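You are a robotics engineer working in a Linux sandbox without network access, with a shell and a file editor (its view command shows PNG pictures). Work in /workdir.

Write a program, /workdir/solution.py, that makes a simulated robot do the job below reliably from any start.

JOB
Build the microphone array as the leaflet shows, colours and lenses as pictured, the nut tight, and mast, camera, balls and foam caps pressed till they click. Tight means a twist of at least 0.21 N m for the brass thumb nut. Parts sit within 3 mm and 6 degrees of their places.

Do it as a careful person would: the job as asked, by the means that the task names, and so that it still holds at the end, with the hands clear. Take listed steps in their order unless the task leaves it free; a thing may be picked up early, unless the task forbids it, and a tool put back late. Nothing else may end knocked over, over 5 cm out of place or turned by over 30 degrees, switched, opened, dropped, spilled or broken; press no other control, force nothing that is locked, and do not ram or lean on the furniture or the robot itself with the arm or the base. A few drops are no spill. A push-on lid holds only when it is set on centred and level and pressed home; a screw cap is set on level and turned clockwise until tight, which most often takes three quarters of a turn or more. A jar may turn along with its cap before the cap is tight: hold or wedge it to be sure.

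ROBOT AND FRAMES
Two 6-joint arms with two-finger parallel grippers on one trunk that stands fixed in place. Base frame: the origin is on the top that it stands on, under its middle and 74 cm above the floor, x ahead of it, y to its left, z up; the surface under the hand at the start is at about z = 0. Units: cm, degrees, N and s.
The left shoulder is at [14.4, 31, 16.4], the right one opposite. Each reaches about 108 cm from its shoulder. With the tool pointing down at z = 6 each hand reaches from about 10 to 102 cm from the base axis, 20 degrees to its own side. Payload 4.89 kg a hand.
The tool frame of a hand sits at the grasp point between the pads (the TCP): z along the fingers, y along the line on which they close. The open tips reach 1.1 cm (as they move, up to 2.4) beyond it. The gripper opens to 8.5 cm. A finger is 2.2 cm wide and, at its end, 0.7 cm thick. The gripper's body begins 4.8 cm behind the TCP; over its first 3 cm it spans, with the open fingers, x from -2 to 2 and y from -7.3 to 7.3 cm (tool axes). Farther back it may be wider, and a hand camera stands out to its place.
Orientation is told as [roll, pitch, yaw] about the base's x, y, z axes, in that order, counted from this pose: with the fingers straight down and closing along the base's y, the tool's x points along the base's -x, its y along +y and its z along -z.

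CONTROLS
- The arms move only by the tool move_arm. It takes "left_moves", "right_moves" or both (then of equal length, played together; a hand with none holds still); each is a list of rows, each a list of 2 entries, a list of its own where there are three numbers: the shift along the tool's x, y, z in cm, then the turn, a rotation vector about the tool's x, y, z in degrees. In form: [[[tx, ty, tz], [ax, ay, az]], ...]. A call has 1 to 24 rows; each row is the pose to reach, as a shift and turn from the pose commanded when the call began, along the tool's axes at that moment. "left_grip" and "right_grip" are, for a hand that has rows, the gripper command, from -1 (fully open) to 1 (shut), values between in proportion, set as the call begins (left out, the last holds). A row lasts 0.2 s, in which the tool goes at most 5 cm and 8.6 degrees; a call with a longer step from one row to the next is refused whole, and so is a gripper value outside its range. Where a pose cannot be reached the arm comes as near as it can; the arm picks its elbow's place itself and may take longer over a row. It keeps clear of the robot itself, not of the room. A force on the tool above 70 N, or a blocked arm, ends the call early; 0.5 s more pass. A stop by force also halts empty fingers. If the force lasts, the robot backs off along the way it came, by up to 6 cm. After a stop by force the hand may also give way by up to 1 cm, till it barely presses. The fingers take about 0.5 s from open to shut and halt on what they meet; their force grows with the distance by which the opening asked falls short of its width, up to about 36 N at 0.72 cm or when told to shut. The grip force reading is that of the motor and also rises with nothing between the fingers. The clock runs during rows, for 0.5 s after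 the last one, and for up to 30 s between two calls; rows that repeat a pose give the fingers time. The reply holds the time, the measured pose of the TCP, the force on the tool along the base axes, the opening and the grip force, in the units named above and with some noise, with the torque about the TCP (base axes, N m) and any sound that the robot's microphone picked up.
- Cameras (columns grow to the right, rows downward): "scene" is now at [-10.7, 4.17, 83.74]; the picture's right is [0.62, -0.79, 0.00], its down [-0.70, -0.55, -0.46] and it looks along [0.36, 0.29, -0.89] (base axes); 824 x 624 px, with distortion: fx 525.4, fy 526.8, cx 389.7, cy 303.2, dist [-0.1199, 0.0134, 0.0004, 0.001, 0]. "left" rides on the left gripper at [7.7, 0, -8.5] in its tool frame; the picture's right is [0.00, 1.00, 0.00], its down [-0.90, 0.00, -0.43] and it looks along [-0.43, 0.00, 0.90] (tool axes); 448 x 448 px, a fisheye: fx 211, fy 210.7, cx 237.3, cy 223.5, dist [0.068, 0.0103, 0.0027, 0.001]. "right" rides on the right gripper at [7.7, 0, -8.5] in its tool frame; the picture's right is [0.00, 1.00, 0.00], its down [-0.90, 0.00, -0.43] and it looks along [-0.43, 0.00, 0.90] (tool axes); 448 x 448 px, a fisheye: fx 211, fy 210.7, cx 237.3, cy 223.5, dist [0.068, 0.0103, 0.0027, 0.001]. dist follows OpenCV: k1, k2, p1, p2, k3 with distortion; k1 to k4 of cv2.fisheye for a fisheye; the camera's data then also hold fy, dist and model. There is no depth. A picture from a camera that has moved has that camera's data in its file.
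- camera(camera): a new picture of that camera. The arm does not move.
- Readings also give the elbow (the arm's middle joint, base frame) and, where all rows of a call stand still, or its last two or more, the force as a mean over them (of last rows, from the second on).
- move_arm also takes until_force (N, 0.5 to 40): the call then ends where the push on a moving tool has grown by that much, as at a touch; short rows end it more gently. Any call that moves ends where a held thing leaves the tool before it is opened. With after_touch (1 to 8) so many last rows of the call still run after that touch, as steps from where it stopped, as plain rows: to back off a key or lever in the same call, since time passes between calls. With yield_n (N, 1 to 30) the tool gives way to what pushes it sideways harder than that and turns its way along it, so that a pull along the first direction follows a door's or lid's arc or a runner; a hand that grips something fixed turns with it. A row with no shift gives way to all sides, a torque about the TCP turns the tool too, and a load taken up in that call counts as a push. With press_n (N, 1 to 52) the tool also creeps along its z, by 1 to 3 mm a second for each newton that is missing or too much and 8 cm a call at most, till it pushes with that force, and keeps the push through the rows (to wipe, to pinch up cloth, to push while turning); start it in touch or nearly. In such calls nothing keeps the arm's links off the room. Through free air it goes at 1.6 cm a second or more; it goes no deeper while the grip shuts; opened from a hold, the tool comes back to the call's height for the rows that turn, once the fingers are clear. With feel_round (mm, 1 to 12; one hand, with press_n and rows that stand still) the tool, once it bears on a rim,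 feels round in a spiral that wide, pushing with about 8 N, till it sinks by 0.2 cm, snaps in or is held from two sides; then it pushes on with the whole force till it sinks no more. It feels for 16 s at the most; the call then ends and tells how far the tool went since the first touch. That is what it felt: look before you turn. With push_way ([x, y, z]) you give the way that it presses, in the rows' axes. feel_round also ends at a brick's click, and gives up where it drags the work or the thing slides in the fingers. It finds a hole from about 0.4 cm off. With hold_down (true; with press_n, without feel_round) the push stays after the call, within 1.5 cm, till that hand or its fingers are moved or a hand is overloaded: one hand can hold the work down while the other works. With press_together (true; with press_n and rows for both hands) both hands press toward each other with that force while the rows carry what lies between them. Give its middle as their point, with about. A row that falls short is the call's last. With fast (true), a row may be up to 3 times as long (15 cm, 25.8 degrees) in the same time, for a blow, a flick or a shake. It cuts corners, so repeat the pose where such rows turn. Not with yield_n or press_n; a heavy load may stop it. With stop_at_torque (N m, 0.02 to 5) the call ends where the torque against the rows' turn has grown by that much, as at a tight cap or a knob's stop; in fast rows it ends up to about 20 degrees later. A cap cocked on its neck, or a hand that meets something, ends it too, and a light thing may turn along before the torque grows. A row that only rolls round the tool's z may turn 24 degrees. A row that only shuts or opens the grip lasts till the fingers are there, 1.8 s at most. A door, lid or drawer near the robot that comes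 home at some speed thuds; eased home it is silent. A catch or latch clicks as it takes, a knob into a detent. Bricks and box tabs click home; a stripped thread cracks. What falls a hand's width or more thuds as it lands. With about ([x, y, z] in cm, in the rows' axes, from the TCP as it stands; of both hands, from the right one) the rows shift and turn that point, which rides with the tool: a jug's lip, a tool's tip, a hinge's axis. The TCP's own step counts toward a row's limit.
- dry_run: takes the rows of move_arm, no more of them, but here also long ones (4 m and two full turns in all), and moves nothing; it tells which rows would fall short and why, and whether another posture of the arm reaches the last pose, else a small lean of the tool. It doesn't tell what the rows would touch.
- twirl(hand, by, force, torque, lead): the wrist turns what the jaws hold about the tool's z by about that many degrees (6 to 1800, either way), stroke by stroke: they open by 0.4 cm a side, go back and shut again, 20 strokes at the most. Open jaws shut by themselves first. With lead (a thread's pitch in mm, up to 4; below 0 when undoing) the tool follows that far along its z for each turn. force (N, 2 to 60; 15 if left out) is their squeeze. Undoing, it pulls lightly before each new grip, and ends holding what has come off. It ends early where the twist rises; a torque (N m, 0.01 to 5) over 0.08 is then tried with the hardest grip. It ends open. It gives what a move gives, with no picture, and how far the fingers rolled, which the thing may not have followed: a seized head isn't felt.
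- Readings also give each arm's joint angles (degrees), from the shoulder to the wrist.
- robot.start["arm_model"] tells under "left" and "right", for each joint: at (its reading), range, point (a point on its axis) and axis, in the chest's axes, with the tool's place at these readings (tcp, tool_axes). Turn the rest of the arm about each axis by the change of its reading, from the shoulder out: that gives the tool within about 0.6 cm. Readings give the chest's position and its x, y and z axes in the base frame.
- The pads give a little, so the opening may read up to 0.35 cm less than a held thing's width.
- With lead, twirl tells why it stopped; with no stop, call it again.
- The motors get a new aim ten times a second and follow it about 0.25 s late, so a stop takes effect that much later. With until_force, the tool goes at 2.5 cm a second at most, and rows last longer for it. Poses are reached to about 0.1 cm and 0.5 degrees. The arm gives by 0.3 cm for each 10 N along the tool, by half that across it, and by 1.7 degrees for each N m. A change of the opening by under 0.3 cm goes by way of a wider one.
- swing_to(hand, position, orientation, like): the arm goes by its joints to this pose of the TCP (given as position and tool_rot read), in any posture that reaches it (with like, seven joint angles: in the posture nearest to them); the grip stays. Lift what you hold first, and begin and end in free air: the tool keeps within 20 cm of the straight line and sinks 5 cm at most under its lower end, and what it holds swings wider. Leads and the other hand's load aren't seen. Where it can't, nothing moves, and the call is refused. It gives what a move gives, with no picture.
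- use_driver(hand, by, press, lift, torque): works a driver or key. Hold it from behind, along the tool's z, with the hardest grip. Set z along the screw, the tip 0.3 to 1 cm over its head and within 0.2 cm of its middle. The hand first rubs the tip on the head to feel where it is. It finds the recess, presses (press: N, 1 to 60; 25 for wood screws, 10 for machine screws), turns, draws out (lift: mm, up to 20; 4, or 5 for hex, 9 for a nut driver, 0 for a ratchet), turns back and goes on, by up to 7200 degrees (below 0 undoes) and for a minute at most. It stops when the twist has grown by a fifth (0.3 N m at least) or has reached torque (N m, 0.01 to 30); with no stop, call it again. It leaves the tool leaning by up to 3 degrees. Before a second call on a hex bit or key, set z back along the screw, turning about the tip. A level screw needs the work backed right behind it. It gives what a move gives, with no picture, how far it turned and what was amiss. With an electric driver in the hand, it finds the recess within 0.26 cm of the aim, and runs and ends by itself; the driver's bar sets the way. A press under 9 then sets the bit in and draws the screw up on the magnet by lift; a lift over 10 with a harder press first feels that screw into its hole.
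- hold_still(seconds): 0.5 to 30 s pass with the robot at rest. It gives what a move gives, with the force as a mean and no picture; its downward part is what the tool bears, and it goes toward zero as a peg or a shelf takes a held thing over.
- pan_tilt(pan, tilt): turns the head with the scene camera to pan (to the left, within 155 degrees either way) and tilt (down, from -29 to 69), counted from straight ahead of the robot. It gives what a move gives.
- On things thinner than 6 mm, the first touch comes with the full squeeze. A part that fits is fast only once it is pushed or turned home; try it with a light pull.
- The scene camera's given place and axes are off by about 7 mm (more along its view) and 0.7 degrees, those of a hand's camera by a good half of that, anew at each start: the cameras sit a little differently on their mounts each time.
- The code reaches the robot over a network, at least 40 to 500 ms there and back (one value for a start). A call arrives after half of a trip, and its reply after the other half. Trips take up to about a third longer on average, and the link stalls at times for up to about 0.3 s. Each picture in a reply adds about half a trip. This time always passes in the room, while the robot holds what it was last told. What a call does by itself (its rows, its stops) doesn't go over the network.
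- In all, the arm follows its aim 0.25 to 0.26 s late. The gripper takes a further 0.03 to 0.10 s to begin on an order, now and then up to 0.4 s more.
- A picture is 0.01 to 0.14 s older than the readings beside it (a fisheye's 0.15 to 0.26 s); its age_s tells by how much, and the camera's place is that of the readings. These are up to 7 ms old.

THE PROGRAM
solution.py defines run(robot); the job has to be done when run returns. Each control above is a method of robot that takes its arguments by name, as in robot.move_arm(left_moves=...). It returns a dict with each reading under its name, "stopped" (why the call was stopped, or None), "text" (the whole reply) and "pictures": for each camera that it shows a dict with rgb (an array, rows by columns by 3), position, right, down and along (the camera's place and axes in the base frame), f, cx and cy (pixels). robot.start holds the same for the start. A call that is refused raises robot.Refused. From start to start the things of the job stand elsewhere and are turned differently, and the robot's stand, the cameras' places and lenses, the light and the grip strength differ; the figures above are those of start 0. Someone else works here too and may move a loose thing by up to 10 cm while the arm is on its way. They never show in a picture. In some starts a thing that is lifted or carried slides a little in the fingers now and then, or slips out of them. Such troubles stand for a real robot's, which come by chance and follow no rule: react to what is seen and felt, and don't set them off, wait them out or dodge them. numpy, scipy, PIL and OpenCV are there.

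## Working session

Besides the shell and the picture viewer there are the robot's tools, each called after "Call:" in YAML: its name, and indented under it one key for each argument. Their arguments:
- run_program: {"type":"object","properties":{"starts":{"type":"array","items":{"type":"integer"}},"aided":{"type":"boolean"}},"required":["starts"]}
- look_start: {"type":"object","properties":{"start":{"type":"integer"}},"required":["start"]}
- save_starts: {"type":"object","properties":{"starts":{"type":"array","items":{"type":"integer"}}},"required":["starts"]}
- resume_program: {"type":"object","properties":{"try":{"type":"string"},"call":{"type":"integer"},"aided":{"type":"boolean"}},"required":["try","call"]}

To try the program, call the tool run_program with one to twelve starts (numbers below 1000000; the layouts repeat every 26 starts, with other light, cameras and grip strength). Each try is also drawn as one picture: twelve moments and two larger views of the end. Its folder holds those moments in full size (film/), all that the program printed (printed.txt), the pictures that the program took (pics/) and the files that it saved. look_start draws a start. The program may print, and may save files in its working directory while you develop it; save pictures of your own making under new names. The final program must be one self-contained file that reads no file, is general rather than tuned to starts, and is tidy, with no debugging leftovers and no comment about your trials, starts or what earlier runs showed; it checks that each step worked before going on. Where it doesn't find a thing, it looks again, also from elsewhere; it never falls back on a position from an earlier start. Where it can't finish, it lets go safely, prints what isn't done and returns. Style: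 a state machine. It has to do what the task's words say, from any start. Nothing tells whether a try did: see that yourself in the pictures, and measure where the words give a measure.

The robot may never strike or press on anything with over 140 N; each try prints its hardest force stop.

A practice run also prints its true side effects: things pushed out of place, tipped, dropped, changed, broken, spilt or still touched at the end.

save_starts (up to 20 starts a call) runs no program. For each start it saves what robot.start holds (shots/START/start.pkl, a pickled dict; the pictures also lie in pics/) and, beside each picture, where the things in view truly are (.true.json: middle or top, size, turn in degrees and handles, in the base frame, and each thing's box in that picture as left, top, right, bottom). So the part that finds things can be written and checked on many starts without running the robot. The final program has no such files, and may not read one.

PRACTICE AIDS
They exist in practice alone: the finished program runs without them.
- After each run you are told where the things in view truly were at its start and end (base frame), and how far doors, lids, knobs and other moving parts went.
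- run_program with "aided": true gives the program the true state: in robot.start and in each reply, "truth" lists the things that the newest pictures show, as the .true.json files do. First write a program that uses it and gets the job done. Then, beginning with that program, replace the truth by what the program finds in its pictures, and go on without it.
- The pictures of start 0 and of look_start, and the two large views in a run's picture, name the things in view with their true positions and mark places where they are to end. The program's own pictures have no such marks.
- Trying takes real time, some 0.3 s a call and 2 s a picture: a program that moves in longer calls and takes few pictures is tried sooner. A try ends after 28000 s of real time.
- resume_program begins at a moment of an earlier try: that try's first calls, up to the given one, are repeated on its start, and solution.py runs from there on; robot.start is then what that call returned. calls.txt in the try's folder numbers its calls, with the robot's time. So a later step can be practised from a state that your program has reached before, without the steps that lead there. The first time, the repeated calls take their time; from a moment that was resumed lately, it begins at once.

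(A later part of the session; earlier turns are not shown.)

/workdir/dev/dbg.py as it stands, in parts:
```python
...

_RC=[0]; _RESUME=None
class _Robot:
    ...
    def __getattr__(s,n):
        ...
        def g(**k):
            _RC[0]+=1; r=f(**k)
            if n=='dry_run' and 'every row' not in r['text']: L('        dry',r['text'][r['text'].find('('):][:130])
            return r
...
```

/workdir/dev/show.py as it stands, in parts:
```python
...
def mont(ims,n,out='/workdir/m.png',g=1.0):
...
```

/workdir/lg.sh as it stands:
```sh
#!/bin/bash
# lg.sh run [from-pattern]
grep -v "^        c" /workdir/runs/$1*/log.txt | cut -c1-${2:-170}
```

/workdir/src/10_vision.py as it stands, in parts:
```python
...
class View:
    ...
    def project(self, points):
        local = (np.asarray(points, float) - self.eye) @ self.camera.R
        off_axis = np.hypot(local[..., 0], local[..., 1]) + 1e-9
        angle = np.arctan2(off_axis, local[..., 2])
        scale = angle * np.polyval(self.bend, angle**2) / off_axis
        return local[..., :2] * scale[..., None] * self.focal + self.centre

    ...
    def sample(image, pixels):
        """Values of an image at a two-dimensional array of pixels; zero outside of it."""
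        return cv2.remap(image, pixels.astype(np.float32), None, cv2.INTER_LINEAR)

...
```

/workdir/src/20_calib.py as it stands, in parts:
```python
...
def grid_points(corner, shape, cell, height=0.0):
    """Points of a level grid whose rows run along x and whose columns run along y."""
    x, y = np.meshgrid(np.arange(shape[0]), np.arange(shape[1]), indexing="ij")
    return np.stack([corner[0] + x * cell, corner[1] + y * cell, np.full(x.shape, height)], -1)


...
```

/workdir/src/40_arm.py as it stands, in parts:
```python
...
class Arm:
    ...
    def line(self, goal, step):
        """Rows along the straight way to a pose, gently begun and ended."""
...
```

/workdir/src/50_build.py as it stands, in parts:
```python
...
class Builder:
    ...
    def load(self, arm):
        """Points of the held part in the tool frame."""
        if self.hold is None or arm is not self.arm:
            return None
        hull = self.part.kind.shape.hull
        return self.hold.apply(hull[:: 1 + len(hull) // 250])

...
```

```bash
cd /workdir && ./lg.sh 029 150 | grep -v "^choose\|^next_step" | awk '!/dry/ || !s[$0]++'
```

```text
get_bearings [base] right t0.0 c0
take_stock [base] right t27.9 c18
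        dry (row 21: joint 6 at its end (1 is at the shoulder); short by 0.2 cm and 60.0 degrees; another posture of the arm reaches the last 
      calib 4 (array([ 0.45,  0.07, -0.05, -0.37, -0.42,  0.28]), 0.008557653688402764)
        dry (row 21: joint 6 at its end (1 is at the shoulder); short by 0.1 cm and 125.0 degrees; another posture of the arm reaches the last
        dry (row 17: joint 6 at its end (1 is at the shoulder); short by 0.2 cm and 124.0 degrees; another posture of the arm reaches the last
      calib 4 (array([-0.42, -0.07, -0.07, -0.29, -0.12,  0.28]), 0.009863500177016298)
      cpu 10.2
      station [53.41 -2.9   0.  ] lacking []
   SNAP 122
approach [base] right t137.9 c91
      grip [26.69 40.4   2.67] y-71.7 t180.0 cost 0.07 open 8.5 relay True part [24.37 39.63  0.  ] y-71.7 t0.0
sight [base] right t148.0 c92
      view 26 true-believed [0.03 0.07 0.07] yaw -71.0 tilt 0
      fit BASE (0, 1, 5) sup 0.71 n619 change [-0.05 -0.03  0.    0.    0.    0.03]
take [base] right t149.1 c94
      view 27 true-believed [0.08 0.1  0.07] yaw -71.0 tilt 0
      fit BASE (0,) sup 0.61 n484 change [ 0.01 -0.04  0.    0.    0.    0.  ]
carry [base] right t159.2 c101
set_down [base] right t178.2 c108
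      view 28 true-believed [-0.32  0.01  0.07] yaw 0.0 tilt 0
      fit BASE (0, 1, 5) sup 0.72 n618 change [-0.33 -0.11  0.    0.    0.   -0.1 ]
   SNAP 152
approach [base] right t192.8 c119
      grip [54.79  3.84  2.67] y0.1 t180.0 cost 0.28 open 8.5 relay True part [54.79  1.39  0.  ] y0.1 t0.0
sight [base] right t194.2 c120
      view 29 true-believed [0.01 0.11 0.07] yaw 0.0 tilt 0
      fit BASE (0, 1, 5) sup 0.73 n620 change [-0.    0.02  0.    0.    0.   -0.15]
take [base] right t195.3 c122
      view 30 true-believed [0.01 0.1  0.07] yaw 0.0 tilt 0
      fit BASE (0,) sup 0.51 n484 change [ 0.01 -0.    0.    0.    0.    0.  ]
carry [base] right t203.1 c127
set_down [base] right t209.1 c130
      view 31 true-believed [-0.12 -0.03  0.07] yaw 0.0 tilt 0
      fit BASE (0, 1, 5) sup 0.74 n618 change [-0.17 -0.11  0.    0.    0.   -0.02]
   SNAP 174
approach [base] right t221.4 c139
      grip [54.95  3.96  2.67] y0.1 t180.0 cost 0.23 open 8.5 relay True part [54.95  1.51  0.  ] y0.1 t0.0
sight [base] right t223.0 c140
      view 32 true-believed [0.05 0.09 0.07] yaw 0.0 tilt 0
      fit BASE (0, 1, 5) sup 0.72 n619 change [ 0.   -0.    0.    0.    0.   -0.02]
take [base] right t224.2 c142
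      view 33 true-believed [0.04 0.09 0.07] yaw 0.0 tilt 0
      fit BASE (0,) sup 0.57 n483 change [0.02 0.   0.   0.   0.   0.  ]
carry [base] right t234.2 c149
set_down [base] right t240.3 c152
      view 34 true-believed [-0.1  -0.    0.07] yaw 0.0 tilt 0
      fit BASE (0, 1, 5) sup 0.75 n617 change [-0.15 -0.08  0.    0.    0.    0.02]
   SNAP 200
approach [base] right t254.5 c163
      grip [54.96  3.97  2.67] y-0.2 t180.0 cost 0.23 open 8.5 relay True part [54.95  1.52  0.  ] y-0.2 t0.0
sight [base] right t256.1 c164
      view 35 true-believed [0.05 0.08 0.07] yaw 0.0 tilt 0
      fit BASE (0, 1, 5) sup 0.73 n620 change [ 0.01  0.    0.    0.    0.   -0.17]
take [base] right t257.2 c166
      view 36 true-believed [0.05 0.08 0.07] yaw 0.0 tilt 0
      fit BASE (0,) sup 0.60 n486 change [ 0.02 -0.    0.    0.    0.    0.  ]
carry [base] right t265.1 c171
set_down [base] right t271.1 c174
      view 37 true-believed [-0.16 -0.    0.07] yaw 1.0 tilt 0
      fit BASE (0, 1, 5) sup 0.72 n616 change [-0.14 -0.12  0.    0.    0.   -0.08]
   SNAP 224
approach [base] right t285.1 c185
      grip [55.    3.93  2.67] y0.5 t180.0 cost 0.24 open 8.5 relay True part [55.02  1.48  0.  ] y0.5 t0.0
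sight [base] right t286.6 c186
      view 38 true-believed [-0.02  0.12  0.07] yaw 1.0 tilt 0
      fit BASE (0, 1, 5) sup 0.75 n620 change [-0.01  0.03  0.    0.    0.   -0.08]
take [base] right t287.7 c188
      view 39 true-believed [-0.01  0.09  0.07] yaw 1.0 tilt 0
      fit BASE (0,) sup 0.60 n484 change [-0. -0.  0.  0.  0.  0.]
carry [base] right t297.8 c195
set_down [base] right t303.8 c198
      view 40 true-believed [-0.1  -0.06  0.07] yaw 0.0 tilt 0
      fit BASE (0, 1, 5) sup 0.73 n617 change [-0.15 -0.12  0.    0.    0.   -0.16]
   SNAP 248
approach [base] right t316.3 c207
      grip [54.97  3.89  2.67] y-0.6 t180.0 cost 0.26 open 8.5 relay True part [54.95  1.44  0.  ] y-0.6 t0.0
sight [base] right t317.8 c208
      view 41 true-believed [0.05 0.06 0.07] yaw 0.0 tilt 0
      fit BASE (0, 1, 5) sup 0.78 n620 change [-0.01  0.03  0.    0.    0.    0.05]
take [base] right t319.0 c210
      view 42 true-believed [0.06 0.03 0.07] yaw 0.0 tilt 0
      fit BASE (0,) sup 0.58 n485 change [ 0.03 -0.    0.    0.    0.    0.  ]
carry [base] right t329.1 c217
set_down [base] right t335.2 c220
      view 43 true-believed [-0.09  0.06  0.07] yaw 0.0 tilt 0
      fit BASE (0, 1, 5) sup 0.72 n616 change [-0.12 -0.03  0.    0.    0.   -0.07]
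   SNAP 274
approach [base] right t349.7 c231
      grip [55.07  3.96  2.67] y0.0 t180.0 cost 0.24 open 8.5 relay True part [55.07  1.51  0.  ] y0.0 t0.0
sight [base] right t351.1 c232
      view 44 true-believed [0.03 0.09 0.07] yaw 0.0 tilt 0
      fit BASE (0, 1, 5) sup 0.73 n620 change [-0.01 -0.    0.    0.    0.   -0.04]
take [base] right t352.2 c234
      view 45 true-believed [0.04 0.09 0.07] yaw 0.0 tilt 0
      fit BASE (0,) sup 0.60 n485 change [ 0.04 -0.    0.    0.    0.    0.  ]
carry [base] right t362.3 c241
set_down [base] right t368.5 c244
      view 46 true-believed [-0.04 -0.    0.07] yaw 0.0 tilt 0
      fit BASE (0, 1, 5) sup 0.72 n615 change [-0.15 -0.12  0.    0.    0.   -0.06]
   SNAP 298
approach [base] right t380.6 c253
      grip [54.99  3.83  2.67] y0.1 t180.0 cost 0.28 open 8.5 relay True part [54.99  1.38  0.  ] y0.1 t0.0
sight [base] right t382.2 c254
      view 47 true-believed [0.11 0.12 0.07] yaw 0.0 tilt 0
      fit BASE (0, 1, 5) sup 0.74 n619 change [ 0.03  0.02  0.    0.    0.   -0.  ]
take [base] right t383.3 c256
      view 48 true-believed [-0.03  0.1   0.07] yaw 0.0 tilt 0
      fit BASE (0,) sup 0.58 n484 change [-0. -0.  0.  0.  0.  0.]
carry [base] right t395.7 c265
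set_down [base] right t401.8 c268
      view 49 true-believed [-0.17 -0.08  0.07] yaw 0.0 tilt 0
      fit BASE (0, 1, 5) sup 0.76 n617 change [-0.17 -0.12  0.    0.    0.   -0.11]
   SNAP 326
approach [base] right t416.6 c279
      grip [54.9   3.9   2.67] y-0.1 t180.0 cost 0.25 open 8.5 relay True part [54.9   1.45  0.  ] y-0.1 t0.0
sight [base] right t418.1 c280
      view 50 true-believed [0.   0.05 0.07] yaw 0.0 tilt 0
      fit BASE (0, 1, 5) sup 0.75 n620 change [-0.01  0.02  0.    0.    0.    0.13]
take [base] right t419.2 c282
      view 51 true-believed [0.02 0.03 0.07] yaw 0.0 tilt 0
      fit BASE (0,) sup 0.56 n485 change [0.02 0.   0.   0.   0.   0.  ]
carry [base] right t429.5 c289
set_down [base] right t435.6 c292
      view 52 true-believed [-0.03  0.01  0.07] yaw 0.0 tilt 0
      fit BASE (0, 1, 5) sup 0.72 n616 change [-0.08 -0.07  0.    0.    0.   -0.21]
   SNAP 350
approach [base] right t447.7 c301
      grip [54.96  3.97  2.67] y-0.1 t180.0 cost 0.23 open 8.5 relay True part [54.95  1.52  0.  ] y-0.1 t0.0
sight [base] right t449.1 c302
      view 53 true-believed [0.05 0.08 0.07] yaw 0.0 tilt 0
      fit BASE (0, 1, 5) sup 0.74 n621 change [ 0.02 -0.02  0.    0.    0.    0.05]
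take [base] right t450.2 c304
      view 54 true-believed [0.03 0.1  0.07] yaw 0.0 tilt 0
      fit BASE (0,) sup 0.61 n486 change [-0.01  0.    0.    0.    0.    0.  ]
carry [base] right t460.3 c311
set_down [base] right t466.4 c314
      view 55 true-believed [-0.12 -0.01  0.07] yaw 0.0 tilt 0
      fit BASE (0, 1, 5) sup 0.75 n617 change [-0.15 -0.09  0.    0.    0.   -0.21]
   SNAP 376
approach [base] right t481.2 c325
      grip [54.98  3.97  2.67] y-0.1 t180.0 cost 0.23 open 8.5 relay True part [54.97  1.52  0.  ] y-0.1 t0.0
sight [base] right t482.6 c326
      view 56 true-believed [0.03 0.08 0.07] yaw 0.0 tilt 0
      fit BASE (0, 1, 5) sup 0.74 n620 change [-0.   -0.    0.    0.    0.    0.04]
take [base] right t483.7 c328
      view 57 true-believed [0.03 0.08 0.07] yaw 0.0 tilt 0
      fit BASE (0,) sup 0.62 n486 change [ 0.03 -0.    0.    0.    0.    0.  ]
carry [base] right t496.2 c337
set_down [base] right t502.5 c340
      view 58 true-believed [-0.16 -0.06  0.07] yaw 0.0 tilt 0
      fit BASE (0, 1, 5) sup 0.73 n618 change [-0.16 -0.13  0.    0.    0.   -0.07]
   SNAP 402
approach [base] right t514.9 c349
      grip [54.9   3.88  2.67] y-0.1 t180.0 cost 0.26 open 8.5 relay True part [54.9   1.43  0.  ] y-0.1 t0.0
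sight [base] right t516.4 c350
      view 59 true-believed [0.   0.07 0.07] yaw 0.0 tilt 0
      fit BASE (0, 1, 5) sup 0.73 n620 change [-0.01  0.03  0.    0.    0.    0.02]
take [base] right t517.6 c352
      view 60 true-believed [0.01 0.04 0.07] yaw 0.0 tilt 0
      fit BASE (0,) sup 0.58 n485 change [-0.  0.  0.  0.  0.  0.]
carry [base] right t527.7 c359
set_down [base] right t533.9 c362
      view 61 true-believed [-0.09  0.02  0.07] yaw 0.0 tilt 0
      fit BASE (0, 1, 5) sup 0.74 n617 change [-0.12 -0.13  0.    0.    0.   -0.08]
   SNAP 426
approach [base] right t546.4 c371
      grip [54.96  4.    2.67] y0.2 t180.0 cost 0.22 open 8.5 relay True part [54.97  1.55  0.  ] y0.2 t0.0
sight [base] right t548.0 c372
      view 62 true-believed [0.03 0.15 0.07] yaw 0.0 tilt 0
      fit BASE (0, 1, 5) sup 0.75 n620 change [0.01 0.04 0.   0.   0.   0.01]
take [base] right t549.1 c374
      view 63 true-believed [0.02 0.11 0.07] yaw 0.0 tilt 0
      fit BASE (0,) sup 0.60 n486 change [-0.01 -0.    0.    0.    0.    0.  ]
carry [base] right t559.2 c381
set_down [base] right t565.2 c384
      view 64 true-believed [-0.12 -0.04  0.07] yaw 0.0 tilt 0
      fit BASE (0, 1, 5) sup 0.73 n618 change [-0.15 -0.11  0.    0.    0.   -0.08]
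   SNAP 452
approach [base] right t579.2 c395
      grip [54.98  3.89  2.67] y-0.1 t180.0 cost 0.26 open 8.5 relay True part [54.97  1.44  0.  ] y-0.1 t0.0
sight [base] right t580.6 c396
      view 65 true-believed [0.03 0.06 0.07] yaw 0.0 tilt 0
      fit BASE (0, 1, 5) sup 0.74 n620 change [ 0.01  0.02  0.    0.    0.   -0.05]
take [base] right t581.8 c398
      view 66 true-believed [0.01 0.04 0.07] yaw 0.0 tilt 0
      fit BASE (0,) sup 0.59 n488 change [ 0.01 -0.    0.    0.    0.    0.  ]
carry [base] right t593.3 c406
set_down [base] right t599.4 c409
      view 67 true-believed [-0.14 -0.05  0.07] yaw 0.0 tilt 0
      fit BASE (0, 1, 5) sup 0.74 n617 change [-0.2  -0.13  0.    0.    0.   -0.13]
   SNAP 479
approach [base] right t613.8 c420
      grip [54.94  3.87  2.67] y-0.0 t180.0 cost 0.27 open 8.5 relay True part [54.94  1.42  0.  ] y-0.0 t0.0
sight [base] right t615.3 c421
      view 68 true-believed [0.06 0.08 0.07] yaw 0.0 tilt 0
      fit BASE (0, 1, 5) sup 0.71 n620 change [-0.01 -0.01  0.    0.    0.   -0.06]
take [base] right t616.5 c423
      view 69 true-believed [0.07 0.09 0.07] yaw 0.0 tilt 0
      fit BASE (0,) sup 0.57 n488 change [ 0.01 -0.    0.    0.    0.    0.  ]
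carry [base] right t626.6 c430
set_down [base] right t632.4 c433
      view 70 true-believed [-0.09 -0.    0.07] yaw 0.0 tilt 0
      fit BASE (0, 1, 5) sup 0.75 n616 change [-0.13 -0.13  0.    0.    0.   -0.03]
   SNAP 505
approach [base] right t646.8 c444
      grip [54.96  3.92  2.67] y-0.0 t180.0 cost 0.25 open 8.5 relay True part [54.96  1.47  0.  ] y-0.0 t0.0
sight [base] right t648.3 c445
      view 71 true-believed [0.04 0.13 0.07] yaw 0.0 tilt 0
      fit BASE (0, 1, 5) sup 0.74 n620 change [-0.    0.04  0.    0.    0.   -0.1 ]
take [base] right t649.4 c447
      view 72 true-believed [0.04 0.08 0.07] yaw 0.0 tilt 0
      fit BASE (0,) sup 0.58 n487 change [ 0.03 -0.    0.    0.    0.    0.  ]
carry [base] right t659.5 c454
set_down [base] right t665.5 c457
      view 73 true-believed [-0.16  0.02  0.07] yaw 0.0 tilt 0
      fit BASE (0, 1, 5) sup 0.75 n617 change [-0.16 -0.11  0.    0.    0.   -0.15]
   SNAP 529
approach [base] right t677.8 c466
      grip [55.    3.91  2.67] y-0.1 t180.0 cost 0.25 open 8.5 relay True part [55.    1.46  0.  ] y-0.1 t0.0
sight [base] right t679.2 c467
      view 74 true-believed [-0.    0.14  0.07] yaw 0.0 tilt 0
      fit BASE (0, 1, 5) sup 0.78 n619 change [0.01 0.03 0.   0.   0.   0.02]
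take [base] right t680.3 c469
      view 75 true-believed [-0.01  0.11  0.07] yaw 0.0 tilt 0
      fit BASE (0,) sup 0.59 n485 change [ 0. -0.  0.  0.  0.  0.]
carry [base] right t691.7 c477
set_down [base] right t697.7 c480
      view 76 true-believed [-0.05  0.02  0.07] yaw 0.0 tilt 0
      fit BASE (0, 1, 5) sup 0.73 n617 change [-0.11 -0.09  0.    0.    0.   -0.14]
   SNAP 556
approach [base] right t712.1 c491
      grip [55.04  3.94  2.67] y0.1 t180.0 cost 0.24 open 8.5 relay True part [55.04  1.49  0.  ] y0.1 t0.0
sight [base] right t713.6 c492
      view 77 true-believed [0.06 0.11 0.07] yaw 0.0 tilt 0
      fit BASE (0, 1, 5) sup 0.73 n619 change [-0.    0.01  0.    0.    0.    0.03]
take [base] right t714.7 c494
      view 78 true-believed [0.06 0.1  0.07] yaw 0.0 tilt 0
      fit BASE (0,) sup 0.59 n486 change [0.01 0.   0.   0.   0.   0.  ]
carry [base] right t723.8 c500
set_down [base] right t730.0 c503
      view 79 true-believed [-0.2  -0.01  0.07] yaw 0.0 tilt 0
      fit BASE (0, 1, 5) sup 0.75 n616 change [-0.24 -0.12  0.    0.    0.   -0.15]
   SNAP 579
approach [base] right t742.7 c512
      grip [54.97  3.94  2.67] y-0.1 t180.0 cost 0.24 open 8.5 relay True part [54.96  1.49  0.  ] y-0.1 t0.0
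sight [base] right t744.2 c513
      view 80 true-believed [0.04 0.11 0.07] yaw 0.0 tilt 0
      fit BASE (0, 1, 5) sup 0.75 n620 change [ 0.02  0.    0.    0.    0.   -0.02]
take [base] right t745.3 c515
      view 81 true-believed [0.02 0.11 0.07] yaw 0.0 tilt 0
      fit BASE (0,) sup 0.64 n484 change [ 0.02 -0.    0.    0.    0.    0.  ]
carry [base] right t755.4 c522
set_down [base] right t761.5 c525
      view 82 true-believed [-0.09 -0.03  0.07] yaw 0.0 tilt 0
      fit BASE (0, 1, 5) sup 0.72 n616 change [-0.17 -0.12  0.    0.    0.   -0.15]
   SNAP 603
approach [base] right t774.0 c534
      grip [54.83  3.86  2.67] y-0.2 t180.0 cost 0.27 open 8.5 relay True part [54.82  1.42  0.  ] y-0.2 t0.0
sight [base] right t775.5 c535
      view 83 true-believed [0.08 0.08 0.07] yaw 0.0 tilt 0
      fit BASE (0, 1, 5) sup 0.73 n619 change [-0.01  0.03  0.    0.    0.   -0.04]
take [base] right t776.6 c537
      view 84 true-believed [0.09 0.05 0.07] yaw 0.0 tilt 0
      fit BASE (0,) sup 0.55 n485 change [ 0.01 -0.    0.    0.    0.    0.  ]
carry [base] right t785.5 c543
set_down [base] right t791.6 c546
      view 85 true-believed [-0.04  0.    0.07] yaw 0.0 tilt 0
      fit BASE (0, 1, 5) sup 0.70 n617 change [-0.09 -0.12  0.    0.    0.   -0.08]
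   SNAP 626
approach [base] right t803.8 c555
      grip [55.05  3.83  2.67] y0.0 t180.0 cost 0.28 open 8.5 relay True part [55.05  1.38  0.  ] y0.0 t0.0
< truncated lines 273-6447 >
...ost 0.26 open 8.5 relay True part [54.9   1.44  0.  ] y-0.0 t0.0
sight [base] right t16304.2 c11647
      view 1511 true-believed [0.1  0.06 0.07] yaw 0.0 tilt 0
      fit BASE (0, 1, 5) sup 0.73 n620 change [-0.    0.02  0.    0.    0.   -0.13]
take [base] right t16305.4 c11649
      view 1512 true-believed [0.   0.04 0.07] yaw 0.0 tilt 0
      fit BASE (0,) sup 0.60 n486 change [ 0.04 -0.    0.    0.    0.    0.  ]
carry [base] right t16317.8 c11658
set_down [base] right t16323.8 c11661
      view 1513 true-believed [-0.21 -0.04  0.07] yaw 0.0 tilt 0
      fit BASE (0, 1, 5) sup 0.76 n617 change [-0.24 -0.16  0.    0.    0.   -0.13]
   SNAP 12695
approach [base] right t16338.5 c11672
      grip [54.87  3.92  2.67] y0.1 t180.0 cost 0.25 open 8.5 relay True part [54.87  1.47  0.  ] y0.1 t0.0
sight [base] right t16340.1 c11673
      view 1514 true-believed [0.03 0.13 0.07] yaw 0.0 tilt 0
      fit BASE (0, 1, 5) sup 0.76 n619 change [0.04 0.03 0.   0.   0.   0.11]
take [base] right t16341.2 c11675
      view 1515 true-believed [-0.01  0.1   0.07] yaw 0.0 tilt 0
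      fit BASE (0,) sup 0.59 n486 change [-0.02 -0.    0.    0.    0.    0.  ]
carry [base] right t16349.0 c11680
set_down [base] right t16354.9 c11683
      view 1516 true-believed [-0.02  0.03  0.07] yaw 0.0 tilt 0
      fit BASE (0, 1, 5) sup 0.72 n616 change [-0.09 -0.06  0.    0.    0.    0.03]
   SNAP 12717
approach [base] right t16366.9 c11692
      grip [55.03  3.96  2.67] y0.0 t180.0 cost 0.23 open 8.5 relay True part [55.03  1.51  0.  ] y0.0 t0.0
sight [base] right t16368.4 c11693
      view 1517 true-believed [0.07 0.09 0.07] yaw 0.0 tilt 0
      fit BASE (0, 1, 5) sup 0.73 n619 change [-0.    0.02  0.    0.    0.   -0.19]
take [base] right t16369.5 c11695
      view 1518 true-believed [0.07 0.07 0.07] yaw 0.0 tilt 0
      fit BASE (0,) sup 0.62 n485 change [ 0.02 -0.    0.    0.    0.    0.  ]
carry [base] right t16378.4 c11701
set_down [base] right t16384.5 c11704
      view 1519 true-believed [-0.15 -0.03  0.07] yaw 0.0 tilt 0
      fit BASE (0, 1, 5) sup 0.73 n618 change [-0.16 -0.12  0.    0.    0.   -0.07]
   SNAP 12740
approach [base] right t16396.8 c11713
      grip [54.98  3.86  2.67] y0.3 t180.0 cost 0.27 open 8.5 relay True part [55.    1.41  0.  ] y0.3 t0.0
sight [base] right t16398.3 c11714
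      view 1520 true-believed [0.   0.09 0.07] yaw 0.0 tilt 0
      fit BASE (0, 1, 5) sup 0.74 n620 change [-0.    0.01  0.    0.    0.    0.02]
take [base] right t16399.5 c11716
      view 1521 true-believed [0.01 0.08 0.07] yaw 0.0 tilt 0
      fit BASE (0,) sup 0.62 n483 change [-0. -0.  0.  0.  0.  0.]
carry [base] right t16409.5 c11723
set_down [base] right t16415.7 c11726
      view 1522 true-believed [-0.15 -0.06  0.07] yaw 0.0 tilt 0
      fit BASE (0, 1, 5) sup 0.71 n616 change [-0.15 -0.1   0.    0.    0.   -0.03]
   SNAP 12766
approach [base] right t16430.1 c11737
      grip [55.01  3.91  2.67] y-0.2 t180.0 cost 0.25 open 8.5 relay True part [55.    1.46  0.  ] y-0.2 t0.0
sight [base] right t16431.6 c11738
      view 1523 true-believed [0.   0.04 0.07] yaw 0.0 tilt 0
      fit BASE (0, 1, 5) sup 0.73 n620 change [ 0.    0.01  0.    0.    0.   -0.14]
take [base] right t16432.7 c11740
      view 1524 true-believed [-0.    0.03  0.07] yaw 0.0 tilt 0
      fit BASE (0,) sup 0.56 n486 change [-0.  0.  0.  0.  0.  0.]
carry [base] right t16441.6 c11746
set_down [base] right t16447.8 c11749
      view 1525 true-believed [-0.09 -0.02  0.07] yaw 0.0 tilt 0
      fit BASE (0, 1, 5) sup 0.69 n617 change [-0.13 -0.1   0.    0.    0.   -0.29]
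   SNAP 12791
approach [base] right t16462.0 c11760
      grip [54.96  3.97  2.67] y-0.1 t180.0 cost 0.23 open 8.5 relay True part [54.96  1.52  0.  ] y-0.1 t0.0
sight [base] right t16463.5 c11761
      view 1526 true-believed [0.04 0.08 0.07] yaw 0.0 tilt 0
      fit BASE (0, 1, 5) sup 0.76 n620 change [ 0.   -0.01  0.    0.    0.    0.1 ]
take [base] right t16464.7 c11763
      view 1527 true-believed [0.04 0.09 0.07] yaw 0.0 tilt 0
      fit BASE (0,) sup 0.59 n481 change [0.02 0.   0.   0.   0.   0.  ]
carry [base] right t16474.7 c11770
set_down [base] right t16480.6 c11773
      view 1528 true-believed [-0.05 -0.07  0.07] yaw 0.0 tilt 0
      fit BASE (0, 1, 5) sup 0.73 n619 change [-0.13 -0.13  0.    0.    0.   -0.1 ]
   SNAP 12815
approach [base] right t16493.3 c11782
      grip [54.93  3.89  2.67] y-0.2 t180.0 cost 0.26 open 8.5 relay True part [54.92  1.44  0.  ] y-0.2 t0.0
sight [base] right t16494.7 c11783
      view 1529 true-believed [0.08 0.06 0.07] yaw 0.0 tilt 0
      fit BASE (0, 1, 5) sup 0.76 n620 change [-0.02  0.01  0.    0.    0.   -0.07]
take [base] right t16495.9 c11785
      view 1530 true-believed [0.1  0.05 0.07] yaw 0.0 tilt 0
      fit BASE (0,) sup 0.51 n486 change [ 0. -0.  0.  0.  0.  0.]
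carry [base] right t16508.3 c11794
set_down [base] right t16514.3 c11797
      view 1531 true-believed [-0.06 -0.06  0.07] yaw 0.0 tilt 0
      fit BASE (0, 1, 5) sup 0.75 n616 change [-0.1  -0.09  0.    0.    0.    0.01]
   SNAP 12841
approach [base] right t16526.7 c11806
      grip [54.95  4.02  2.67] y0.2 t180.0 cost 0.22 open 8.5 relay True part [54.96  1.57  0.  ] y0.2 t0.0
sight [base] right t16528.1 c11807
      view 1532 true-believed [0.04 0.03 0.07] yaw 0.0 tilt 0
      fit BASE (0, 1, 5) sup 0.74 n620 change [-0.01 -0.01  0.    0.    0.   -0.01]
take [base] right t16529.3 c11809
      view 1533 true-believed [0.05 0.04 0.07] yaw 0.0 tilt 0
      fit BASE (0,) sup 0.63 n484 change [0.03 0.   0.   0.   0.   0.  ]
carry [base] right t16537.0 c11814
set_down [base] right t16543.2 c11817
      view 1534 true-believed [-0.08 -0.03  0.07] yaw 0.0 tilt 0
      fit BASE (0, 1, 5) sup 0.73 n617 change [-0.12 -0.09  0.    0.    0.   -0.11]
   SNAP 12863
approach [base] right t16555.3 c11826
      grip [54.96  3.89  2.67] y-0.0 t180.0 cost 0.26 open 8.5 relay True part [54.96  1.44  0.  ] y-0.0 t0.0
sight [base] right t16556.8 c11827
      view 1535 true-believed [0.04 0.06 0.07] yaw 0.0 tilt 0
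      fit BASE (0, 1, 5) sup 0.76 n620 change [-0.    0.01  0.    0.    0.   -0.02]
take [base] right t16557.9 c11829
      view 1536 true-believed [0.05 0.05 0.07] yaw 0.0 tilt 0
      fit BASE (0,) sup 0.55 n486 change [-0.  0.  0.  0.  0.  0.]
carry [base] right t16568.0 c11836
set_down [base] right t16574.0 c11839
      view 1537 true-believed [-0.1  -0.03  0.07] yaw 0.0 tilt 0
      fit BASE (0, 1, 5) sup 0.71 n617 change [-0.11 -0.07  0.    0.    0.    0.02]
   SNAP 12887
approach [base] right t16586.1 c11848
      grip [55.08  3.91  2.67] y0.3 t180.0 cost 0.25 open 8.5 relay True part [55.09  1.46  0.  ] y0.3 t0.0
sight [base] right t16587.7 c11849
      view 1538 true-believed [0.01 0.04 0.07] yaw 0.0 tilt 0
      fit BASE (0, 1, 5) sup 0.70 n620 change [-0.01  0.02  0.    0.    0.   -0.2 ]
take [base] right t16588.8 c11851
      view 1539 true-believed [0.01 0.02 0.07] yaw 0.0 tilt 0
      fit BASE (0,) sup 0.55 n485 change [0. 0. 0. 0. 0. 0.]
carry [base] right t16598.9 c11858
set_down [base] right t16604.9 c11861
      view 1540 true-believed [-0.14 -0.04  0.07] yaw 0.0 tilt 0
      fit BASE (0, 1, 5) sup 0.75 n617 change [-0.22 -0.14  0.    0.    0.   -0.11]
   SNAP 12913
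approach [base] right t16619.3 c11872
      grip [54.92  3.95  2.67] y0.1 t180.0 cost 0.24 open 8.5 relay True part [54.92  1.5   0.  ] y0.1 t0.0
sight [base] right t16620.6 c11873
      view 1541 true-believed [0.08 0.1  0.07] yaw 0.0 tilt 0
      fit BASE (0, 1, 5) sup 0.71 n620 change [-0.   -0.04  0.    0.    0.    0.08]
take [base] right t16621.8 c11875
      view 1542 true-believed [0.08 0.14 0.07] yaw 0.0 tilt 0
      fit BASE (0,) sup 0.54 n486 change [-0. -0.  0.  0.  0.  0.]
carry [base] right t16633.0 c11883
set_down [base] right t16638.8 c11886
      view 1543 true-believed [-0.13 -0.04  0.07] yaw 0.0 tilt 0
      fit BASE (0, 1, 5) sup 0.75 n615 change [-0.13 -0.11  0.    0.    0.   -0.19]
   SNAP 12938
approach [base] right t16651.7 c11895
      grip [55.01  3.98  2.67] y-0.3 t180.0 cost 0.23 open 8.5 relay True part [55.    1.53  0.  ] y-0.3 t0.0
sight [base] right t16653.1 c11896
      view 1544 true-believed [0.   0.07 0.07] yaw 0.0 tilt 0
      fit BASE (0, 1, 5) sup 0.74 n620 change [-0.01  0.03  0.    0.    0.    0.1 ]
take [base] right t16654.2 c11898
      view 1545 true-believed [0.01 0.05 0.07] yaw 0.0 tilt 0
      fit BASE (0,) sup 0.53 n486 change [ 0.03 -0.    0.    0.    0.    0.  ]
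carry [base] right t16664.3 c11905
set_down [base] right t16670.8 c11908
      view 1546 true-believed [-0.16 -0.03  0.07] yaw 0.0 tilt 0
      fit BASE (0, 1, 5) sup 0.74 n617 change [-0.17 -0.13  0.    0.    0.   -0.14]
   SNAP 12964
approach [base] right t16685.4 c11919
      grip [55.    3.96  2.67] y-0.1 t180.0 cost 0.24 open 8.5 relay True part [55.    1.51  0.  ] y-0.1 t0.0
sight [base] right t16686.9 c11920
      view 1547 true-believed [0.   0.09 0.07] yaw 0.0 tilt 0
      fit BASE (0, 1, 5) sup 0.75 n619 change [-0.01  0.02  0.    0.    0.    0.1 ]
take [base] right t16688.0 c11922
      view 1548 true-believed [0.02 0.07 0.07] yaw 0.0 tilt 0
      fit BASE (0,) sup 0.56 n483 change [ 0.02 -0.    0.    0.    0.    0.  ]
carry [base] right t16699.3 c11930
set_down [base] right t16705.3 c11933
      view 1549 true-believed [-0.08 -0.02  0.07] yaw 0.0 tilt 0
      fit BASE (0, 1, 5) sup 0.73 n617 change [-0.17 -0.07  0.    0.    0.    0.1 ]
   SNAP 12991
approach [base] right t16720.1 c11944
      grip [54.91  3.89  2.67] y-0.1 t180.0 cost 0.26 open 8.5 relay True part [54.9   1.44  0.  ] y-0.1 t0.0
sight [base] right t16721.5 c11945
      view 1550 true-believed [0.1  0.06 0.07] yaw 0.0 tilt 0
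      fit BASE (0, 1, 5) sup 0.71 n619 change [-0.    0.02  0.    0.    0.   -0.01]
take [base] right t16722.7 c11947
      view 1551 true-believed [0.1  0.03 0.07] yaw 0.0 tilt 0
      fit BASE (0,) sup 0.58 n487 change [ 0.01 -0.    0.    0.    0.    0.  ]
carry [base] right t16732.8 c11954
set_down [base] right t16738.8 c11957
      view 1552 true-believed [-0.07 -0.03  0.07] yaw 0.0 tilt 0
      fit BASE (0, 1, 5) sup 0.73 n616 change [-0.13 -0.15  0.    0.    0.   -0.23]
   SNAP 13015
approach [base] right t16751.5 c11966
      grip [55.05  3.93  2.67] y-0.1 t180.0 cost 0.24 open 8.5 relay True part [55.04  1.48  0.  ] y-0.1 t0.0
sight [base] right t16753.0 c11967
      view 1553 true-believed [0.06 0.12 0.07] yaw 0.0 tilt 0
      fit BASE (0, 1, 5) sup 0.75 n620 change [-0.01  0.03  0.    0.    0.    0.03]
take [base] right t16754.1 c11969
      view 1554 true-believed [0.07 0.09 0.07] yaw 0.0 tilt 0
      fit BASE (0,) sup 0.52 n484 change [ 0.03 -0.    0.    0.    0.    0.  ]
carry [base] right t16764.2 c11976
set_down [base] right t16770.4 c11979
      view 1555 true-believed [-0.1  -0.06  0.07] yaw 0.0 tilt 0
      fit BASE (0, 1, 5) sup 0.73 n616 change [-0.15 -0.13  0.    0.    0.   -0.1 ]
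   SNAP 13041
approach [base] right t16784.6 c11990
      grip [54.95  3.88  2.67] y0.1 t180.0 cost 0.26 open 8.5 relay True part [54.96  1.43  0.  ] y0.1 t0.0
sight [base] right t16786.1 c11991
      view 1556 true-believed [0.04 0.07 0.07] yaw 0.0 tilt 0
      fit BASE (0, 1, 5) sup 0.74 n620 change [-0.    0.03  0.    0.    0.   -0.04]
take [base] right t16787.2 c11993
      view 1557 true-believed [0.05 0.04 0.07] yaw 0.0 tilt 0
      fit BASE (0,) sup 0.53 n487 change [-0.02 -0.    0.    0.    0.    0.  ]
carry [base] right t16796.2 c11999
set_down [base] right t16802.1 c12002
      view 1558 true-believed [-0.11 -0.04  0.07] yaw 0.0 tilt 0
      fit BASE (0, 1, 5) sup 0.73 n615 change [-0.16 -0.13  0.    0.    0.   -0.15]
   SNAP 13066
approach [base] right t16816.5 c12013
      grip [54.96  3.95  2.67] y-0.2 t180.0 cost 0.24 open 8.5 relay True part [54.95  1.5   0.  ] y-0.2 t0.0
sight [base] right t16818.0 c12014
      view 1559 true-believed [0.05 0.1  0.07] yaw 0.0 tilt 0
      fit BASE (0, 1, 5) sup 0.74 n620 change [ 0.   -0.02  0.    0.    0.   -0.03]
take [base] right t16819.2 c12016
      view 1560 true-believed [0.05 0.11 0.07] yaw 0.0 tilt 0
      fit BASE (0,) sup 0.56 n484 change [-0.01  0.    0.    0.    0.    0.  ]
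carry [base] right t16832.8 c12026
set_down [base] right t16838.7 c12029
      view 1561 true-believed [-0.05 -0.    0.07] yaw 1.0 tilt 0
      fit BASE (0, 1, 5) sup 0.72 n617 change [-0.09 -0.11  0.    0.    0.   -0.05]
   SNAP 13093
approach [base] right t16851.1 c12038
      grip [55.04  3.95  2.67] y0.4 t180.0 cost 0.24 open 8.5 relay True part [55.06  1.5   0.  ] y0.4 t0.0
sight [base] right t16852.4 c12039
      view 1562 true-believed [0.04 0.1  0.07] yaw 1.0 tilt 0
      fit BASE (0, 1, 5) sup 0.73 n620 change [-0.02  0.01  0.    0.    0.   -0.2 ]
take [base] right t16853.6 c12041
      view 1563 true-believed [0.05 0.1  0.07] yaw 1.0 tilt 0
      fit BASE (0,) sup 0.64 n483 change [0.02 0.   0.   0.   0.   0.  ]
carry [base] right t16863.6 c12048
set_down [base] right t16869.6 c12051
      view 1564 true-believed [-0.21 -0.07  0.07] yaw 0.0 tilt 0
      fit BASE (0, 1, 5) sup 0.73 n617 change [-0.19 -0.09  0.    0.    0.    0.04]
   SNAP 13119
approach [base] right t16884.2 c12062
      grip [54.91  3.93  2.67] y0.1 t180.0 cost 0.25 open 8.5 relay True part [54.92  1.48  0.  ] y0.1 t0.0
sight [base] right t16885.7 c12063
      view 1565 true-believed [-0.02  0.02  0.07] yaw 0.0 tilt 0
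      fit BASE (0, 1, 5) sup 0.75 n620 change [-0.02  0.    0.    0.    0.   -0.14]
take [base] right t16886.9 c12065
      view 1566 true-believed [0.01 0.02 0.07] yaw 0.0 tilt 0
      fit BASE (0,) sup 0.62 n487 change [ 0.01 -0.    0.    0.    0.    0.  ]
carry [base] right t16895.8 c12071
set_down [base] right t16901.9 c12074
      view 1567 true-believed [-0.15 -0.09  0.07] yaw 0.0 tilt 0
      fit BASE (0, 1, 5) sup 0.74 n617 change [-0.2  -0.16  0.    0.    0.    0.06]
   SNAP 13142
approach [base] right t16914.5 c12083
      grip [54.85  3.88  2.67] y0.2 t180.0 cost 0.26 open 8.5 relay True part [54.86  1.43  0.  ] y0.2 t0.0
sight [base] right t16916.0 c12084
      view 1568 true-believed [0.04 0.07 0.07] yaw 0.0 tilt 0
      fit BASE (0, 1, 5) sup 0.74 n619 change [-0.    0.02  0.    0.    0.    0.01]
take [base] right t16917.1 c12086
      view 1569 true-believed [0.05 0.04 0.07] yaw 0.0 tilt 0
      fit BASE (0,) sup 0.59 n486 change [0. 0. 0. 0. 0. 0.]
carry [base] right t16926.0 c12092
set_down [base] right t16932.2 c12095
      view 1570 true-believed [-0.01  0.    0.07] yaw 0.0 tilt 0
      fit BASE (0, 1, 5) sup 0.71 n617 change [-0.05 -0.01  0.    0.    0.   -0.17]
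   SNAP 13169
approach [base] right t16948.3 c12108
      grip [55.15  4.04  2.67] y0.2 t180.0 cost 0.21 open 8.5 relay True part [55.16  1.59  0.  ] y0.2 t0.0
sight [base] right t16949.8 c12109
      view 1571 true-believed [0.04 0.01 0.07] yaw 0.0 tilt 0
      fit BASE (0, 1, 5) sup 0.73 n619 change [-0.01 -0.02  0.    0.    0.   -0.  ]
take [base] right t16951.0 c12111
```

```bash
cd /workdir; du -sh runs/029_start0; df -h . | tail -1; head -c 12000000 runs/029_start0/views.pkl > /tmp/v.pkl; python3 - <<'EOF'
import pickle
for name,n in (('views',34),('snaps',2)):
    f=open(f'runs/029_start0/{name}.pkl','rb'); out=[pickle.load(f) for _ in range(n)]; f.close()
    with open(f'runs/029_start0/{name}.pkl','wb') as g:
        for o in out: pickle.dump(o,g)
EOF
rm -rf runs/029_start0/pics; head -400 runs/029_start0/log.txt > /tmp/l && mv /tmp/l runs/029_start0/log.txt; grep -c "left the tool" runs/029_start0/printed.txt
```

```text
573M	runs/029_start0
/dev/vda        252G  2.7G   79G   4% /
0
```

```bash
cd /workdir && python3 - <<'EOF'
from dev.ed import sub
sub('/workdir/dev/dbg.py','''            _RC[0]+=1; r=f(**k)
''','''            _RC[0]+=1; s.n=s.__dict__.get('n',0)+1
            if s.n>1500 or time.time()-_T0>_LIMIT or time.process_time()>900: raise RuntimeError('dev limit')
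            r=f(**k)
''')
sub('/workdir/dev/dbg.py','_RC=[0]; _RESUME=None','_RC=[0]; _RESUME=None; _T0=time.time(); _LIMIT=1500')
EOF
cat > lg.sh <<'EOF'
#!/bin/bash
grep -v "^        c" /workdir/runs/$1*/log.txt | cut -c1-${2:-170} | head -${3:-330}
EOF
cat > dev/t14.py <<'EOF'
from dev.t5 import *
ims=[]
for n in range(0,26):
    V=load(n); vs=[v for v in V if v.eye[2]>28 and v.eye[1]<12]
    if n==0: print([v.eye.round() for v in vs])
    G=grid_points((5,-62),(75,95),1.0); G=grid_points((5,-62),(150,190),0.5)
    v=min(vs,key=lambda v:np.linalg.norm(v.eye[:2]-[45,-15]))
    im=v.sample(v.rgb,v.project(G)).clip(0,255).astype(np.uint8)
    im=np.ascontiguousarray(im[::-1,::-1]); 
    for y in (-20,0,20): cv2.line(im,(int((33-y)*2),0),(int((33-y)*2),150),(255,0,0),1)
    cv2.line(im,(0,int((80-50)*2)),(190,int((80-50)*2)),(255,0,0),1)
    cv2.putText(im,str(n),(2,14),0,0.5,(0,255,255),2); ims.append(im)
mont(ims,7,g=0.8)
EOF
python3 -m dev.t14
```

```text
[array([ 42., -10.,  33.]), array([ 44., -15.,  32.]), array([26., -1., 30.]), array([15., -0., 30.])]
```

View /workdir/m.png

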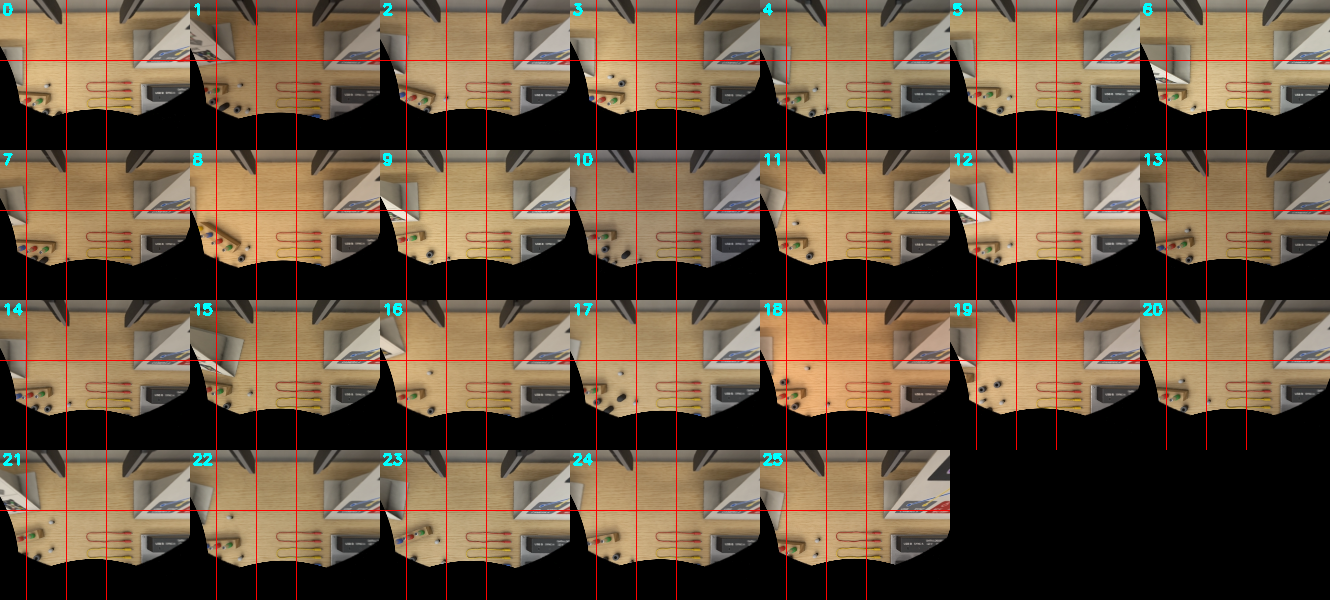

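```bash
cd /workdir && grep -B2 -A2 "dry" runs/029_start0/log.txt | head -18 | cut -c9-150; python3 -c "
import pickle;s=pickle.load(open('shots/0/start.pkl','rb'));print(s['arm_model']['left']['range'],s['arm_model']['right']['range'])"; grep -n "aside\|get_bearings" src/*.py
```

```text
c42 move {'left_moves': 14, 'left_grip': -1.0} t67.3 [49.5, -2.87, 14.01] [0.2, 0.1, -89.7] F [0.3, 0.9, -0.5] w 8.53 0.0 
c43 hold {'seconds': 0.6} t68.5 [49.5, -2.87, 14.0] [0.2, 0.1, -89.7] F [-0.3, 0.4, -1.0] w 8.53 0.1 
dry (row 21: joint 6 at its end (1 is at the shoulder); short by 0.2 cm and 60.0 degrees; another posture of the arm reaches the last 
c45 move {'left_moves': 11, 'left_grip': -1.0} t71.5 [48.46, -1.83, 14.96] [-0.1, -0.1, -12.4] F [0.2, 0.8, 0.0] w 8.53 0.1 
c46 move {'left_moves': 11, 'left_grip': -1.0} t74.2 [47.39, -0.93, 16.01] [0.3, 0.1, 65.1] F [-0.2, 0.0, -0.4] w 8.53 0.1 

c57 move {'right_moves': 14, 'right_grip': -1.0} t93.8 [49.44, -2.97, 13.94] [0.3, -0.3, -89.7] F [-0.1, 0.4, 0.8] w 8.52 0.1 
c58 hold {'seconds': 0.6} t94.9 [49.45, -2.97, 13.96] [0.3, -0.3, -89.6] F [-0.8, 0.0, 0.1] w 8.52 0.0 
dry (row 21: joint 6 at its end (1 is at the shoulder); short by 0.1 cm and 125.0 degrees; another posture of the arm reaches the last
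dry (row 17: joint 6 at its end (1 is at the shoulder); short by 0.2 cm and 124.0 degrees; another posture of the arm reaches the last
c60 move {'right_moves': 11, 'right_grip': -1.0} t98.0 [48.41, -1.85, 14.99] [0.3, 0.0, -12.5] F [0.2, -0.3, -0.7] w 8.52 0.0 
c61 move {'right_moves': 11, 'right_grip': -1.0} t100.7 [47.41, -0.93, 16.02] [-0.1, 0.0, 65.0] F [-0.5, -1.0, -0.6] w 8.52 0.1 
[[-170.0, 170.0], [-95.0, 112.0], [0.0, 0.0], [2.0, 164.0], [-66.0, 273.0], [-170.0, 170.0], [-175.0, 175.0]] [[-170.0, 170.0], [-95.0, 112.0], [0.0, 0.0], [2.0, 164.0], [-66.0, 273.0], [-170.0, 170.0], [-175.0, 175.0]]
src/35_scene.py:174:        self.leaflet, self.rack, self.aside = [], [], []
src/35_scene.py:184:        return self.leaflet + self.rack + self.aside + [block for part in placed for block in part.blocks]
src/50_build.py:31:        state = self.get_bearings
src/50_build.py:79:        raise Trouble(f"the {arm.side} arm finds no way to stand aside")
src/50_build.py:114:    def get_bearings(self):
src/50_build.py:129:        self.scene.aside = [Block(Pose([x + 25, spot[1] - room - 42, 0]), (25, 40, top)) for x, top in ((15, 7), (36, 29))]
```

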